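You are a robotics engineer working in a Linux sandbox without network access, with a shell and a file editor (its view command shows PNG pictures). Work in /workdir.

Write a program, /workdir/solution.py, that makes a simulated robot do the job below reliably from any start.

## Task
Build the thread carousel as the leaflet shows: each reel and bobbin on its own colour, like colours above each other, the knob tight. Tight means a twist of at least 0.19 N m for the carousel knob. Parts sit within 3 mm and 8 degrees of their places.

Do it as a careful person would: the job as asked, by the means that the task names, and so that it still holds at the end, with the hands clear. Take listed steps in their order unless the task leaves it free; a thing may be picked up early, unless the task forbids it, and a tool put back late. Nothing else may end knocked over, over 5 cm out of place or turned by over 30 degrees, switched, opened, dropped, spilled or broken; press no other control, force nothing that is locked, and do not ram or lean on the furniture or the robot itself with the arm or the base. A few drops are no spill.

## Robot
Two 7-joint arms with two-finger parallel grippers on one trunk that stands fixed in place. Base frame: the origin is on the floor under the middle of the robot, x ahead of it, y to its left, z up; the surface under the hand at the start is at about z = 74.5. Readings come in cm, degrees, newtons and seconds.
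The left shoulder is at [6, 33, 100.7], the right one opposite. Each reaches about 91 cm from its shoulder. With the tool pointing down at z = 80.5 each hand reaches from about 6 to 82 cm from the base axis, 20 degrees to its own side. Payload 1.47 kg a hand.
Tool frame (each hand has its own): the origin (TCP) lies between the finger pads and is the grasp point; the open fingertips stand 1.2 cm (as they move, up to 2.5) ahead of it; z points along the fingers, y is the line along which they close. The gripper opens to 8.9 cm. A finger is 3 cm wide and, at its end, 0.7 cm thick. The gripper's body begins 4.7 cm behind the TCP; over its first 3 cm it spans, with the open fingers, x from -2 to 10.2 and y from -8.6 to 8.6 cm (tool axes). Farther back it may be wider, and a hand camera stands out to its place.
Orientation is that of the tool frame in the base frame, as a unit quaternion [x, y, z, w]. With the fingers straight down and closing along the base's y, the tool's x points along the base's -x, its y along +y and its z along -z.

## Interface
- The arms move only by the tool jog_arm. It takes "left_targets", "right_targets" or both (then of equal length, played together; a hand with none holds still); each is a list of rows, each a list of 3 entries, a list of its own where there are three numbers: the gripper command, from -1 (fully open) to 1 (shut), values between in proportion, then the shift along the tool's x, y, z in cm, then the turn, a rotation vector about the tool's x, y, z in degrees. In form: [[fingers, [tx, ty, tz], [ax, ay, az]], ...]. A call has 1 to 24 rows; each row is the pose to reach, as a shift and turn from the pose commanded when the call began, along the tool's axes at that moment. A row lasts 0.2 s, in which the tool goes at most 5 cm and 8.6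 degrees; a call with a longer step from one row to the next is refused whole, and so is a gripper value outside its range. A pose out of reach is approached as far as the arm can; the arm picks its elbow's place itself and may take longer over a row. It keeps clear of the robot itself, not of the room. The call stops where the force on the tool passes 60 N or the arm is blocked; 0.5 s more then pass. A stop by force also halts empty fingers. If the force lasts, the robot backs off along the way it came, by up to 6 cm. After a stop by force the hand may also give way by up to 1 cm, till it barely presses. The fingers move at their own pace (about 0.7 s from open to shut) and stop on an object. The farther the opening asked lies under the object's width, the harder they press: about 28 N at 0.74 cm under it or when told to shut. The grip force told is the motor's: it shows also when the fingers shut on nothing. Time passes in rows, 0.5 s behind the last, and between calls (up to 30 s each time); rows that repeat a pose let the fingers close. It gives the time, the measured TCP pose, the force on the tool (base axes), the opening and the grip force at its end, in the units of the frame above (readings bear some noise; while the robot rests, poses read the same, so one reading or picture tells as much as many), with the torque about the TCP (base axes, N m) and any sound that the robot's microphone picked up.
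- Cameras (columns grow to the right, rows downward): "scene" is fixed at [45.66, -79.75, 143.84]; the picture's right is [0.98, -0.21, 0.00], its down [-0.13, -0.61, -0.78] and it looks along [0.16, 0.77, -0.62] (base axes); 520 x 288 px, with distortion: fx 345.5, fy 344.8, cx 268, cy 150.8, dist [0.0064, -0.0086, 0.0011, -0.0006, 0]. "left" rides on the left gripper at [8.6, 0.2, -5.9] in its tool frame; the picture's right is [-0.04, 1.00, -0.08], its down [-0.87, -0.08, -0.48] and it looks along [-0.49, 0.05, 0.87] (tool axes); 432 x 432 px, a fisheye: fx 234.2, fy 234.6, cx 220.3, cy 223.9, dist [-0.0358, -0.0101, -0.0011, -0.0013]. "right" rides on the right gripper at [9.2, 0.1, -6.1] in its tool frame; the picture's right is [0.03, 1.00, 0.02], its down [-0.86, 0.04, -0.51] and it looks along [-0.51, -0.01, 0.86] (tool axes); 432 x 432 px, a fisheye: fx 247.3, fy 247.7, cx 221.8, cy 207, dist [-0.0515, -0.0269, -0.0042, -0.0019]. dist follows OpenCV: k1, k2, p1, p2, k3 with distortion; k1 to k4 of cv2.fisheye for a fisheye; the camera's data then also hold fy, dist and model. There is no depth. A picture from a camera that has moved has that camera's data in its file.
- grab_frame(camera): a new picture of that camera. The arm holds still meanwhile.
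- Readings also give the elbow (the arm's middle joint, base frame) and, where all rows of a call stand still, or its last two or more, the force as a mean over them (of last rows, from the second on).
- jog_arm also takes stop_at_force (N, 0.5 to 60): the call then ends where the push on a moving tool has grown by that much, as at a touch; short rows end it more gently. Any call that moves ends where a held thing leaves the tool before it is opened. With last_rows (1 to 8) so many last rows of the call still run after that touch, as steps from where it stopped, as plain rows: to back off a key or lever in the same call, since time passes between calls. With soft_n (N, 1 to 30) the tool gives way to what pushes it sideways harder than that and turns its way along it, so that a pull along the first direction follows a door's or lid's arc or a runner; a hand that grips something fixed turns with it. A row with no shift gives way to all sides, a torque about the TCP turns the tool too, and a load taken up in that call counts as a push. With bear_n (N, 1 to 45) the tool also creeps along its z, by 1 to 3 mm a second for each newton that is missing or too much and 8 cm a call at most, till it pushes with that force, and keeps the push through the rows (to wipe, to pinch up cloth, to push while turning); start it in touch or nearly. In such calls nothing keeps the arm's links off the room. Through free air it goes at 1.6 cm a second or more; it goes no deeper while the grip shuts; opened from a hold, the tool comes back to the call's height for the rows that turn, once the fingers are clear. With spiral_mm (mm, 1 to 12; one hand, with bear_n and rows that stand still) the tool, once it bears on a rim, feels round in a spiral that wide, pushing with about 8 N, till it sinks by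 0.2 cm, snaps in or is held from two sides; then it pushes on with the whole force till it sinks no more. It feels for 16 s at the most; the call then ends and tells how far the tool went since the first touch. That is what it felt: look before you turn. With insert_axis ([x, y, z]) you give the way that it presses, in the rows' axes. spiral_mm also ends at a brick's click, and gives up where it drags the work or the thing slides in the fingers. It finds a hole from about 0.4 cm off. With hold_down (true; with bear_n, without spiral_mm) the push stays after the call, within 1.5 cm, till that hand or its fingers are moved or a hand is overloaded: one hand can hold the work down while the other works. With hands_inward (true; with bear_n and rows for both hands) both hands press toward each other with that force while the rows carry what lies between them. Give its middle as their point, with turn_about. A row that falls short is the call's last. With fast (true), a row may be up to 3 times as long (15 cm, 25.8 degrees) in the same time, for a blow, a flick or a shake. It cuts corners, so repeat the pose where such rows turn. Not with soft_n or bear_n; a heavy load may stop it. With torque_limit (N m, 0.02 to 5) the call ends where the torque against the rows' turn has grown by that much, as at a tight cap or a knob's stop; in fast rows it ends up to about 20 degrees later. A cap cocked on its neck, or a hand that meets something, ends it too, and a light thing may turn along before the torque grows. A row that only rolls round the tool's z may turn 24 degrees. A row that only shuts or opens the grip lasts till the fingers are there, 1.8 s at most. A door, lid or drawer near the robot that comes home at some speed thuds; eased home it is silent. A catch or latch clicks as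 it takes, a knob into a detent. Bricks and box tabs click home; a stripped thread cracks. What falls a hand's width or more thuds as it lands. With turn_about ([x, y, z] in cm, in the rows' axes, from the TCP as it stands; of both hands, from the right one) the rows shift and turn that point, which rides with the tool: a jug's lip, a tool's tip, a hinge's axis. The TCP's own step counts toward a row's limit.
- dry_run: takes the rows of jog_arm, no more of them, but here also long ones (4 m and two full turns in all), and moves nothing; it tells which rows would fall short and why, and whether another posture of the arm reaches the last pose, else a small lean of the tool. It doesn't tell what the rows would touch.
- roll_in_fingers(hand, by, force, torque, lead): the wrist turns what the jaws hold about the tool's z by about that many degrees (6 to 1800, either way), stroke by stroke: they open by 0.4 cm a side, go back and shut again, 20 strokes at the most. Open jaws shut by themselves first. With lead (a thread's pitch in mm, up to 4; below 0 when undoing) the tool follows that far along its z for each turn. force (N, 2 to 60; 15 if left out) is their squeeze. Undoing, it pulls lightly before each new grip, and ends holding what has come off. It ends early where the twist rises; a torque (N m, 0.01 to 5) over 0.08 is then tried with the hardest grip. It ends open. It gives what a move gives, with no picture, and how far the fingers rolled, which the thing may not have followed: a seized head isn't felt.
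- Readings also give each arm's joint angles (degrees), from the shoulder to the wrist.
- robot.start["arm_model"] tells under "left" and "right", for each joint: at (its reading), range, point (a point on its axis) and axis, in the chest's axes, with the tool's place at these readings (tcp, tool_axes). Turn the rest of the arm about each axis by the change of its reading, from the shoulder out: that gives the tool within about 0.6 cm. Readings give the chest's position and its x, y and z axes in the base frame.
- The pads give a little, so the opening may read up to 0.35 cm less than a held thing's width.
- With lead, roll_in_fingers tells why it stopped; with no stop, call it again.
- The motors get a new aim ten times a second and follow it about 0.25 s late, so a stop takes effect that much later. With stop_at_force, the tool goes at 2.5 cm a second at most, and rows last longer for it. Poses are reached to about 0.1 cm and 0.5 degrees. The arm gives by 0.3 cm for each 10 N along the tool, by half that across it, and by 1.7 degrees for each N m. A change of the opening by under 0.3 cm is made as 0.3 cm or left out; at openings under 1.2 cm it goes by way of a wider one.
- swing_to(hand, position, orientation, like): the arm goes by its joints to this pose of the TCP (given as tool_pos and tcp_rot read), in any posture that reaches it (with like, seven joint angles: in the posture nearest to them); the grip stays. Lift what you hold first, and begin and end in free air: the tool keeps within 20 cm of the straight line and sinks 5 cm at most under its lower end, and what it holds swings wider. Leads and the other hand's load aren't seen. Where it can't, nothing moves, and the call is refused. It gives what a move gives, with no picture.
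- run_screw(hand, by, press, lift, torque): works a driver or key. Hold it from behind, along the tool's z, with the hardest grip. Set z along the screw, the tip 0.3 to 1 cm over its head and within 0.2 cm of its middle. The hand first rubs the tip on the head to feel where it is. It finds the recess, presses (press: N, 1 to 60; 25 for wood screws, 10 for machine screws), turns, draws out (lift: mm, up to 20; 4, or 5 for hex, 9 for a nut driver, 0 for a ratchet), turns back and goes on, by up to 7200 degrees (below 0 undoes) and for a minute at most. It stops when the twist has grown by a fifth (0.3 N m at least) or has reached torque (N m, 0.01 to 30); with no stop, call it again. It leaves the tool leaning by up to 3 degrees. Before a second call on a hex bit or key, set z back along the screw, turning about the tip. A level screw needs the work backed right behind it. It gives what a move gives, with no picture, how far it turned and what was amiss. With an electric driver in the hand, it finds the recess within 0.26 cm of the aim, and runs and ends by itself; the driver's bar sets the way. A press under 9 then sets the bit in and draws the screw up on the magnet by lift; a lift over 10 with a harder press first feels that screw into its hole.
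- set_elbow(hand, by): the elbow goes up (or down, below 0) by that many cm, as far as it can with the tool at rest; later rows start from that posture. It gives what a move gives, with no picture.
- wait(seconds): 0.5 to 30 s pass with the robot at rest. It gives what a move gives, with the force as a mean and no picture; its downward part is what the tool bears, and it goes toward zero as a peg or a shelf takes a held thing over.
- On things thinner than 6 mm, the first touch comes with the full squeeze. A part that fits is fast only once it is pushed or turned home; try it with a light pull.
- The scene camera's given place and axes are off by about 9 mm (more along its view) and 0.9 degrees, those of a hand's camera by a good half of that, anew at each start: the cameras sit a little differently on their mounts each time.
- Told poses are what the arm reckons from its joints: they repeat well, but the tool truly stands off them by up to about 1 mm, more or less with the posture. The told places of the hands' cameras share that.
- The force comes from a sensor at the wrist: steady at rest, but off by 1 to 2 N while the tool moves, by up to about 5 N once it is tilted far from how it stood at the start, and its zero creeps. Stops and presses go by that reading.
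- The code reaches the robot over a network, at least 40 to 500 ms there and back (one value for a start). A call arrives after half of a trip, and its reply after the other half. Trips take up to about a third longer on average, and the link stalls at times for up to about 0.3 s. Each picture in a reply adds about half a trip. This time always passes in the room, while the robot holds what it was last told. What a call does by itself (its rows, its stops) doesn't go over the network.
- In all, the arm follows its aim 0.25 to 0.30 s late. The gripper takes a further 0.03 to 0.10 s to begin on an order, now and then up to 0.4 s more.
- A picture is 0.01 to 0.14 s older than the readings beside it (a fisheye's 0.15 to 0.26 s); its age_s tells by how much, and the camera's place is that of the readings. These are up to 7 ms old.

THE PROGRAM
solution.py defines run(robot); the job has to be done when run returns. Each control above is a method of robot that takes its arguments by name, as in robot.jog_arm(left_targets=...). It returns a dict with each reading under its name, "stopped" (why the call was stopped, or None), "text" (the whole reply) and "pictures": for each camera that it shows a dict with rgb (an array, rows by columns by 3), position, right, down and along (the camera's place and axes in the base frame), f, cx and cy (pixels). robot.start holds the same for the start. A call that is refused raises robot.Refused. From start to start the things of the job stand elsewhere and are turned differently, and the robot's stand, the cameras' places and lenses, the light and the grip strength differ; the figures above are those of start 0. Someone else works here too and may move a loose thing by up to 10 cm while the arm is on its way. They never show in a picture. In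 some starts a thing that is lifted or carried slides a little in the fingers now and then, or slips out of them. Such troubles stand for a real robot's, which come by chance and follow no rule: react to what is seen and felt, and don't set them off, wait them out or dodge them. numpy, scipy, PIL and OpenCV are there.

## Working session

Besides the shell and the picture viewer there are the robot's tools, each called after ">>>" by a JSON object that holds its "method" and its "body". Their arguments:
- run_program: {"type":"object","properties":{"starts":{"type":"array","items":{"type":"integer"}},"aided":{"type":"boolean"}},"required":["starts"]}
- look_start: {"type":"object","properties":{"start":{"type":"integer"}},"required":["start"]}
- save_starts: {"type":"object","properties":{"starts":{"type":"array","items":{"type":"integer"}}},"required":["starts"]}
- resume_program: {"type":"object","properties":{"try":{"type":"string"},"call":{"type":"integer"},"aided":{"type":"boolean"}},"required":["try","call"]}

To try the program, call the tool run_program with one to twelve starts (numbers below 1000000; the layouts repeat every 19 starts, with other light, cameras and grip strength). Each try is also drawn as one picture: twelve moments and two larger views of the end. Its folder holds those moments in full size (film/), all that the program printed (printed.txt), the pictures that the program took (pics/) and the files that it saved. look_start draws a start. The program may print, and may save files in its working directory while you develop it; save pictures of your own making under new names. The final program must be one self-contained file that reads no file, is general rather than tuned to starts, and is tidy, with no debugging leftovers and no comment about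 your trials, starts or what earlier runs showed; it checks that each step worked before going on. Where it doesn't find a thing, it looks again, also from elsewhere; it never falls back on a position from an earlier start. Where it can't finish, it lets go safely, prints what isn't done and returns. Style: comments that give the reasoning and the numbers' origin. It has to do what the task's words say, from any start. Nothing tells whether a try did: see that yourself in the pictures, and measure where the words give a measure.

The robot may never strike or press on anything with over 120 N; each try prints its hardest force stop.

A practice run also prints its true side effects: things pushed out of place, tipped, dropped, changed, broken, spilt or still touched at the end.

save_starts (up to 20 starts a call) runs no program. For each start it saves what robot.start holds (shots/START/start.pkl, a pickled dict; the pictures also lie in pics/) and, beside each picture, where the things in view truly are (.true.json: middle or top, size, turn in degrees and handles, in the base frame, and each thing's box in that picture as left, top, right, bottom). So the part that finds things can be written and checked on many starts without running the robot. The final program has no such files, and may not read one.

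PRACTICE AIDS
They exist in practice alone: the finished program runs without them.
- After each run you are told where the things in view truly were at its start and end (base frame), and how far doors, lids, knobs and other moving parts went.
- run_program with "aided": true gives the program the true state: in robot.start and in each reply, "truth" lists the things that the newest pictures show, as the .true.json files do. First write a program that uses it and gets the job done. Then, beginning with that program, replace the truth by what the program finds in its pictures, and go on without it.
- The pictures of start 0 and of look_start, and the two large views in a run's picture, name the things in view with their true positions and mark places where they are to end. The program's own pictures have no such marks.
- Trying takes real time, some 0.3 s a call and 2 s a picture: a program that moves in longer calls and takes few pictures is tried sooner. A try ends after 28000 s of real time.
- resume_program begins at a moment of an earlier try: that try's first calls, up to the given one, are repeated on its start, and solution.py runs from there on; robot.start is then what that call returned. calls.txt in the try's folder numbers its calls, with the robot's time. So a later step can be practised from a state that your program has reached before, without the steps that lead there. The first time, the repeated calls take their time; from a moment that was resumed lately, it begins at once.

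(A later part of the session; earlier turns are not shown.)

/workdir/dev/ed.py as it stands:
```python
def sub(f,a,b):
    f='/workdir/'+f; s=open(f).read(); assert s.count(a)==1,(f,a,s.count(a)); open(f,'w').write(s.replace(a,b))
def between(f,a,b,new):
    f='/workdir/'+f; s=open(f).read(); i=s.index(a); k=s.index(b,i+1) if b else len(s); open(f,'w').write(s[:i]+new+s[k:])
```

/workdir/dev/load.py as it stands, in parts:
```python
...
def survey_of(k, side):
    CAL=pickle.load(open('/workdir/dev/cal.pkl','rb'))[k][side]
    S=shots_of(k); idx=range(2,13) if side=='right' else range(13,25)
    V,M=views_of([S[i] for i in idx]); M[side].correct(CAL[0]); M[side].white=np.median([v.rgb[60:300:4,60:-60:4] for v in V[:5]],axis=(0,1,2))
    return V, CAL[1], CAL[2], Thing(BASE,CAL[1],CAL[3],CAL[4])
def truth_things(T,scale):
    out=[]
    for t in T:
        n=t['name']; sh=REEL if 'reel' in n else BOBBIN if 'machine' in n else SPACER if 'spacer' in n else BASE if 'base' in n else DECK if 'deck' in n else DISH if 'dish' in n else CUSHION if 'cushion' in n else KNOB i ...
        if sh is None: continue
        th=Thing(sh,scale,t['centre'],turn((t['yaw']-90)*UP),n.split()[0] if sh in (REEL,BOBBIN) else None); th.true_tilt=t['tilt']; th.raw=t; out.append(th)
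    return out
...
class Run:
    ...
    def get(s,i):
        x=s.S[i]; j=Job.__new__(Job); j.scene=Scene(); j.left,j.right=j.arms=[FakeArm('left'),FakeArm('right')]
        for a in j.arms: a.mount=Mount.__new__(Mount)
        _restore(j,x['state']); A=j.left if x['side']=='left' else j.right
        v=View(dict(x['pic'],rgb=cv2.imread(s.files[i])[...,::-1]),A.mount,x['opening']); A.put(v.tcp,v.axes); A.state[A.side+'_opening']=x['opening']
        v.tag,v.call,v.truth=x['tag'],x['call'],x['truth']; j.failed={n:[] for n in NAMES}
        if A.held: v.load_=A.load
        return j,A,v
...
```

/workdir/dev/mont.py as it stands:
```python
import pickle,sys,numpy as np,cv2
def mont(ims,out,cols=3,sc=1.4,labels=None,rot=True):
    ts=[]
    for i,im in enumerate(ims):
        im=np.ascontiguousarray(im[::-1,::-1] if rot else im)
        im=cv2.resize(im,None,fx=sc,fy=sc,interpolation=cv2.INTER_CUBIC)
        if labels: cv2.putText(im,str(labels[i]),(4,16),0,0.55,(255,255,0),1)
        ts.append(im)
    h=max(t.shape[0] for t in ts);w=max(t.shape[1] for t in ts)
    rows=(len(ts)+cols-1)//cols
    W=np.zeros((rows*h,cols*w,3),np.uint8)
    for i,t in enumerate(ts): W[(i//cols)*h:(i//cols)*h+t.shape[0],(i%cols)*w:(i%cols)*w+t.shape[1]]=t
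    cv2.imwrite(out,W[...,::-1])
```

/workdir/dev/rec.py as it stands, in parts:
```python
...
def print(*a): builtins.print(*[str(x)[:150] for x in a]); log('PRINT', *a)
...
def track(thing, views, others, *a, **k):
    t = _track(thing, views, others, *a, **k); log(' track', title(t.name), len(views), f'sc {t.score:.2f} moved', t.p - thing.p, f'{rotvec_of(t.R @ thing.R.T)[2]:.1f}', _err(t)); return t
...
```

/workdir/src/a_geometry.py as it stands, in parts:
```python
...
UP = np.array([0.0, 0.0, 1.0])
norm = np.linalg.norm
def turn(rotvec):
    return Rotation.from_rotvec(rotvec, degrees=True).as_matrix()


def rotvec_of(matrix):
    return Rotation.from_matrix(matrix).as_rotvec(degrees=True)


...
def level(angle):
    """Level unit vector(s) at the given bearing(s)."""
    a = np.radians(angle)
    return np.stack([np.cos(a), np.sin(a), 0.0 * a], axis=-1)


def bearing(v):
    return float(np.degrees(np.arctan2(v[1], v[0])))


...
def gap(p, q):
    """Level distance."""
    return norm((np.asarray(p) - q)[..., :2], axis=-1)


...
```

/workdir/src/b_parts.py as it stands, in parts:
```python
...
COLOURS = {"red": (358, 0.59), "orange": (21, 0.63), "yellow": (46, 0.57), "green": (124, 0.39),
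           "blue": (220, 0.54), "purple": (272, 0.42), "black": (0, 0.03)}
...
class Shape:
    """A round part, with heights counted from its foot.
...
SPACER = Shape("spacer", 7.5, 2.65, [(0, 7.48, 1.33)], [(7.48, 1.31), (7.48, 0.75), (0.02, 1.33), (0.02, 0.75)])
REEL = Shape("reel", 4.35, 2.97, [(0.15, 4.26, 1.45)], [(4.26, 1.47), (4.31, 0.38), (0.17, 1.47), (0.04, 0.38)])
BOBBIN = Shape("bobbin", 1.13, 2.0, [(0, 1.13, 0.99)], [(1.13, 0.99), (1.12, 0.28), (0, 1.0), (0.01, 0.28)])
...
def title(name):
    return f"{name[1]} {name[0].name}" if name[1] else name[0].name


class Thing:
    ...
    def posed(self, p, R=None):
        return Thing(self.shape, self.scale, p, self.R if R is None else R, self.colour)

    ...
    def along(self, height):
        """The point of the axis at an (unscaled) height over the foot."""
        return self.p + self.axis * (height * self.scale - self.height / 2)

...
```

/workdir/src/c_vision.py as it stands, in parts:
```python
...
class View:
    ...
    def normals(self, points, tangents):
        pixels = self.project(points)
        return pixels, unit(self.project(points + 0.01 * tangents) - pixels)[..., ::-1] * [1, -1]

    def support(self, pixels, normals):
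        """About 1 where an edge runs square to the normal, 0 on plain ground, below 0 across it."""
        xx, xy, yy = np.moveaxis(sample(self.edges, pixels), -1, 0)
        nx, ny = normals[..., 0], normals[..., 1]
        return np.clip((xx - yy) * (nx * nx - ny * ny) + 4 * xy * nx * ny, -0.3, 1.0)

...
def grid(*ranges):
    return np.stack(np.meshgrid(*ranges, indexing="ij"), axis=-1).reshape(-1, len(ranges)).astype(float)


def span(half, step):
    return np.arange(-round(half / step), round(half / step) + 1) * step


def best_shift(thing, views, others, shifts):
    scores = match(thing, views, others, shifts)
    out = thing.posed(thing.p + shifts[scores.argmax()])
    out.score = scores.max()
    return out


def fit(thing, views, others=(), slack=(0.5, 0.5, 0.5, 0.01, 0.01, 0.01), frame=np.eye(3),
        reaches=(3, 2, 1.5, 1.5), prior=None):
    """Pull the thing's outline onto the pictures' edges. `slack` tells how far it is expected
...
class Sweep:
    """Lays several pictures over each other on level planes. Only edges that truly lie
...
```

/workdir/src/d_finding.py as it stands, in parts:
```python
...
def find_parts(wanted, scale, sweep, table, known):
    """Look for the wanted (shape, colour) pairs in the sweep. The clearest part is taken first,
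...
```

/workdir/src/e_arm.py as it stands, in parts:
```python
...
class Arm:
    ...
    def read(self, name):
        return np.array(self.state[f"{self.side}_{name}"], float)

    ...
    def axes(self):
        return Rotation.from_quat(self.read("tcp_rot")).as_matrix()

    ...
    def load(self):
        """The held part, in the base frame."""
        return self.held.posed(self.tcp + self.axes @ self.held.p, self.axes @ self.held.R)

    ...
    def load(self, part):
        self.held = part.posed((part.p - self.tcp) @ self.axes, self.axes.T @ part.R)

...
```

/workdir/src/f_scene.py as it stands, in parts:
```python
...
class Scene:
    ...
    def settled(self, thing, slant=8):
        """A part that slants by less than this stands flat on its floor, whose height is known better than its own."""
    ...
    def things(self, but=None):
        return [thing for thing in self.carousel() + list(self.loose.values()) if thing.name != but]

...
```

```bash
cd /workdir && cat > dev/t_prof.py <<'E'
exec(open('/workdir/dev/load.py').read())
acc={}
for r in ('011_start0','012_start4','012_start6'):
    R=Run(r)
    for i,x in enumerate(R.S[:135]):
        if x['tag'].startswith('pick') and R.S[i-1]['tag'].startswith('pick'):
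            j,A,v=R.get(i); v0=R.get(i-1)[2]; S=j.scene; t=min(S.loose.values(),key=lambda t:gap(t.p,v.tcp))
            if t.tilt>3 or v.axes[2,2]>-.97: continue
            t=track(S.settled(t),[v0],S.things(t.name)); sh=t.shape
            Hh=np.arange(-.3,sh.height+.3,.03); Rr=np.arange(.15,2.8,.03); toward=bearing(v.eye-t.p)
            for nm,ang in (('near',toward+np.arange(-60,61,10.)),('far',toward+180+np.arange(-70,71,10.))):
                P=t.along(0)+t.scale*(Hh[:,None,None,None]*UP+Rr[None,:,None,None]*level(ang))
                px,nr=v.normals(P,np.broadcast_to(level(ang+90),P.shape))
                a=acc.setdefault((sh,nm),[0,0,Hh]); a[0]=a[0]+v.support(px,nr).mean(2); a[1]+=1
for (sh,nm),(a,c,Hh) in acc.items():
    a=a/c
    for r in sorted({sh.rings[0][1],sh.rings[1][1]}):
        if r>2.7: continue
        col=a[:,np.abs(Rr-r).argmin()]; print(sh.name,nm,c,'r',r,[(round(float(Hh[i]),2),round(float(col[i]),2)) for i in range(1,len(col)-1) if col[i]>.3 and col[i]>=col[max(i-3,0):i+4].max()])
E
python dev/t_prof.py
```

```text
spacer near 3 r 0.75 [(6.78, 0.34), (7.5, 0.98)]
spacer near 3 r 1.31 [(-0.06, 0.75), (7.59, 0.42)]
spacer far 3 r 0.75 [(7.5, 0.85)]
spacer far 3 r 1.31 [(7.02, 0.34), (7.5, 0.73)]
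reel near 21 r 0.38 [(2.88, 0.35), (4.29, 0.88)]
reel near 21 r 1.47 [(-0.0, 0.41), (0.21, 0.46), (0.51, 0.49), (3.99, 0.47), (4.26, 0.48)]
reel far 21 r 0.38 [(4.32, 0.77)]
reel far 21 r 1.47 [(4.32, 0.73)]
deck near 3 r 1.49 [(0.75, 0.51), (2.52, 0.74)]
deck far 3 r 1.49 [(2.43, 0.78)]
bobbin near 27 r 0.28 [(0.36, 0.39), (1.11, 0.93)]
bobbin near 27 r 0.99 [(0.03, 0.63), (1.14, 0.72)]
bobbin far 27 r 0.28 [(1.2, 0.9)]
bobbin far 27 r 0.99 [(1.17, 0.87)]
dish near 3 r 0.44 [(0.48, 0.64), (1.23, 0.31)]
dish near 3 r 2.55 [(0.15, 0.4), (1.23, 0.71)]
dish far 3 r 0.44 [(0.48, 0.76)]
dish far 3 r 2.55 [(0.33, 0.6), (1.14, 0.86)]
cushion near 3 r 0.38 [(1.98, 0.95)]
cushion near 3 r 2.14 [(0.36, 0.59)]
cushion far 3 r 0.38 [(1.32, 0.33), (2.04, 0.96)]
cushion far 3 r 2.14 [(1.65, 0.9)]
knob near 1 r 0.35 [(1.44, 0.65), (1.65, 1.0)]
knob near 1 r 1.41 [(-0.27, 0.38), (-0.0, 0.38), (0.72, 0.36), (2.04, 0.33)]
knob far 1 r 0.35 [(1.8, 0.96), (2.01, 0.48)]
knob far 1 r 1.41 [(1.56, 0.82)]
```

```bash
cd /workdir && cat > dev/t_load.py <<'E'
exec(open('/workdir/dev/load.py').read())
D=[]
for r in ('011_start0','012_start4','012_start6'):
    R=Run(r)
    for i,x in enumerate(R.S[:125]):
        if x['tag'].startswith('insert') and R.S[i-1]['tag'].startswith('pick'):
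            j,A,v=R.get(i); T={t.name:t for t in truth_things(x['truth'],j.scene.scale)}
            if A.held.name in T and A.held.colour: D.append((A,v,T[A.held.name],r[4:]+f':{x["call"]}'))
def est(A,v,tilt):
    part,axes=A.load,A.axes
    G=[best_shift(part.posed(part.p,turn(a*axes[:,1])@part.R),[v],(),grid(span(.4,.05),span(.1,.05),[0])@axes.T) for a in span(tilt,2)]
    g=max(G,key=lambda t:t.score-.004*norm(rotvec_of(t.R@part.R.T)))
    return fit(g,[v],slack=(.1,.1,.001,.01,.01,.01),frame=axes,reaches=(1.5,1.5))
def report(tag,tilt,sh):
    E=[];S=[];bad=[]
    for A,v,T,n in D:
        if A.held.shape is not sh: continue
        t=est(A,v,tilt) if tilt is not None else A.load; e=(t.p-T.p)@A.axes; E.append(e); S.append(t.score)
        if abs(e[0])>.17 or abs(t.tilt-min(T.true_tilt,180-T.true_tilt))>2.5: bad.append(f'{n} {t.colour} {e[0]:.2f} t{t.tilt:.0f}/{T.true_tilt}')
    print(tag,sh.name,'mean',np.mean(E,0),'sd',np.std(E,0),f'score {np.mean(S):.2f} min {np.min(S):.2f}',bad)
report('prior',None,REEL); report('A',0,REEL); report('A tilt',8,REEL)
REEL.solids=np.array([(0.32,4.0,1.38),(0.02,0.32,1.47),(4.0,4.3,1.47)]); REEL.rings=np.array([(4.3,1.47),(4.31,.38),(0.02,1.47),(0.02,.38),(4.0,1.47),(0.33,1.38)])
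report('B',0,REEL); report('B tilt',8,REEL)
report('prior',None,BOBBIN); report('A',0,BOBBIN)
E
python dev/t_load.py
```

```text
prior reel mean [-0.05  0.03  0.03] sd [0.09 0.08 0.05] score 0.00 min 0.00 ['start4:197 blue -0.18 t0/180']
A reel mean [-0.11  0.03  0.03] sd [0.15 0.08 0.05] score 0.63 min 0.49 ['start0:116 purple -0.20 t0/0', 'start4:100 green -0.35 t0/0', 'start4:116 black -0.29 t0/0', 'start4:171 red -0.19 t0/0', 'start4:197 blue -0.24 t0/180', 'start6:88 yellow -0.31 t0/1', 'start6:120 green -0.28 t0/0', 'start6:168 black -0.27 t0/1']
A tilt reel mean [-0.11  0.03  0.03] sd [0.12 0.09 0.05] score 0.68 min 0.49 ['start4:86 orange -0.28 t2/0', 'start4:100 green -0.31 t2/0', 'start4:116 black -0.24 t2/0', 'start4:197 blue -0.24 t0/180', 'start6:88 yellow -0.19 t2/1', 'start6:103 blue -0.02 t4/0', 'start6:120 green -0.28 t0/0', 'start6:168 black -0.27 t0/1']
B reel mean [-0.03  0.02  0.03] sd [0.09 0.09 0.05] score 0.57 min 0.43 ['start6:88 yellow -0.20 t0/1', 'start6:120 green -0.18 t0/0']
B tilt reel mean [-0.03  0.02  0.03] sd [0.09 0.09 0.05] score 0.57 min 0.43 ['start6:88 yellow -0.20 t0/1', 'start6:120 green -0.18 t0/0']
prior bobbin mean [-0.02  0.03  0.01] sd [0.07 0.05 0.06] score 0.00 min 0.00 ['start4:316 orange -0.19 t0/0']
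A bobbin mean [-0.05  0.02  0.01] sd [0.08 0.05 0.06] score 0.65 min 0.38 ['start4:316 orange -0.30 t0/0']
```

```bash
cd /workdir && python - <<'E'
exec(open('/workdir/dev/ed.py').read())
between('src/b_parts.py','REEL = Shape(','BOBBIN = Shape(','''REEL = Shape("reel", 4.35, 2.97, [(0.32, 4.0, 1.38), (0.02, 0.32, 1.47), (4.0, 4.3, 1.47)],
             [(4.3, 1.47), (4.31, 0.38), (0.02, 1.47), (0.02, 0.38), (4.0, 1.47), (0.33, 1.38)])
''')
E
cat > dev/t_det2.py <<'E'
exec(open('/workdir/dev/load.py').read())
LEFT=[(SPACER,None)]+[(sh,c) for sh in (REEL,BOBBIN) for c in COLOURS]
for k in eval(sys.argv[1]):
    V,s,tz,b=survey_of(k,'left'); t0=time.time(); V=V[-6:]
    F=find_parts(LEFT,s,Sweep(V,(36,-5),(92,56)),tz,[b]); T=truth_things(V[-1].truth,s); E=[]; note=''
    for t in T:
        n=t.name
        if n not in LEFT: continue
        if n not in F: note+=f' MISSING {title(n)} {t.p} {t.true_tilt}'; continue
        f=F[n]; E.append(f.p-t.p)
        if norm(f.p-t.p)>.45 or abs(f.tilt-t.true_tilt)>2 or t.true_tilt>2 or f.score<.48: note+=f' [{title(n)} {norm(f.p-t.p):.2f} t{f.tilt:.0f}/{t.true_tilt} sc {f.score:.2f}]'
    print(f'{k} {time.time()-t0:.0f}s {np.abs(E).max(0)} {note}',flush=True)
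E
export OMP_NUM_THREADS=1 OPENBLAS_NUM_THREADS=1; (python dev/t_det2.py "range(0,10)" > /tmp/d1.txt 2>&1 & python dev/t_det2.py "range(10,19)" > /tmp/d2.txt 2>&1; wait); cat /tmp/d1.txt /tmp/d2.txt; cat src/g_job.py | sed -n '28,62p'
```

```text
0 6s [0.11 0.15 0.16] 
1 7s [0.06 0.16 0.17] 
2 8s [0.16 0.09 0.12]  [red reel 0.15 t94/90 sc 0.48]
3 7s [0.11 0.16 0.28] 
4 9s [0.19 0.23 0.06]  [blue reel 0.23 t90/90 sc 0.59]
5 7s [0.08 0.07 0.33] 
6 4s [0.13 0.19 0.12] 
7 11s [0.12 0.2  0.06]  [yellow reel 0.13 t0/0 sc 0.47]
8 6s [0.12 0.1  0.3 ]  [black reel 0.32 t93/90 sc 0.55]
9 6s [0.06 0.13 0.23]  [blue reel 0.19 t90/90 sc 0.61]
10 5s [0.09 0.08 0.14] 
11 4s [0.05 0.11 0.16] 
12 9s [0.19 0.26 0.34] 
13 8s [0.14 0.16 0.09]  [black reel 0.15 t15/17 sc 0.66]
14 6s [0.12 0.09 0.26] 
15 7s [0.09 0.11 0.11]  MISSING yellow reel [46.  40.5 77.5] 0
16 8s [0.09 0.17 0.14]  [red reel 0.22 t94/90 sc 0.49]
17 4s [0.05 0.07 0.12] 
18 5s [0.15 0.24 0.21] 

    def travel(self, arm, p, axes, settle=2):
        """Straight up, over all that is in the way, and straight down. Only one hand is over the work."""
        for other in self.arms:
            if other is not arm and not other.parked:
                self.park(other)
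        self.fly(arm, p, axes, settle)
        arm.parked = False

    def fly(self, arm, p, axes, settle):
        scene, start = self.scene, (arm.tcp, arm.axes)
        way = [start] + arm.line(start, (p, axes), 3.2, unwind=True)
        if scene.base:
            points = scene.obstacles(arm.held and arm.held.name)
            heights = np.array([max(q[2], scene.safe_height(arm, q, a, points)) for q, a in way])
        else:
            heights = np.array([max(q[2], scene.table + POST_TOP + 5) for q, _ in way])
        steps = np.arange(len(way))
        way = [start] + [(at_height(q, (heights - 2.3 * np.abs(steps - k)).max()), a) for k, (q, a) in enumerate(way)] + [(p, axes)]
        poses = [(arm.within_reach(q, a), a) for one, two in zip(way, way[1:]) for q, a in arm.line(one, two)]
        stopped = arm.play(poses + poses[-1:] * settle)
        need(arm.holds or not arm.held, "it slipped out")
        need(not stopped, f"the way was blocked: {stopped}")

    def park(self, arm):
        p = np.array([30.0, 46.0 * arm.sign, self.scene.table + 30])
        self.fly(arm, p, tool_axes(arm.outward(p) + np.clip(arm.roll(arm.tcp, arm.axes), -130, 130)), 0)
        arm.parked = True

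    def look_from(self, arm, xy, height, heading=None, lean=32.0):
        """A picture with the camera this high over a place; at the usual lean it looks straight down."""
        eye = at_height(xy, self.scene.table + height)
        axes = tool_axes(arm.outward(eye) if heading is None else heading, lean)
        self.travel(arm, arm.within_reach(eye - axes @ arm.mount.eye, axes), axes)
        return arm.look()
```

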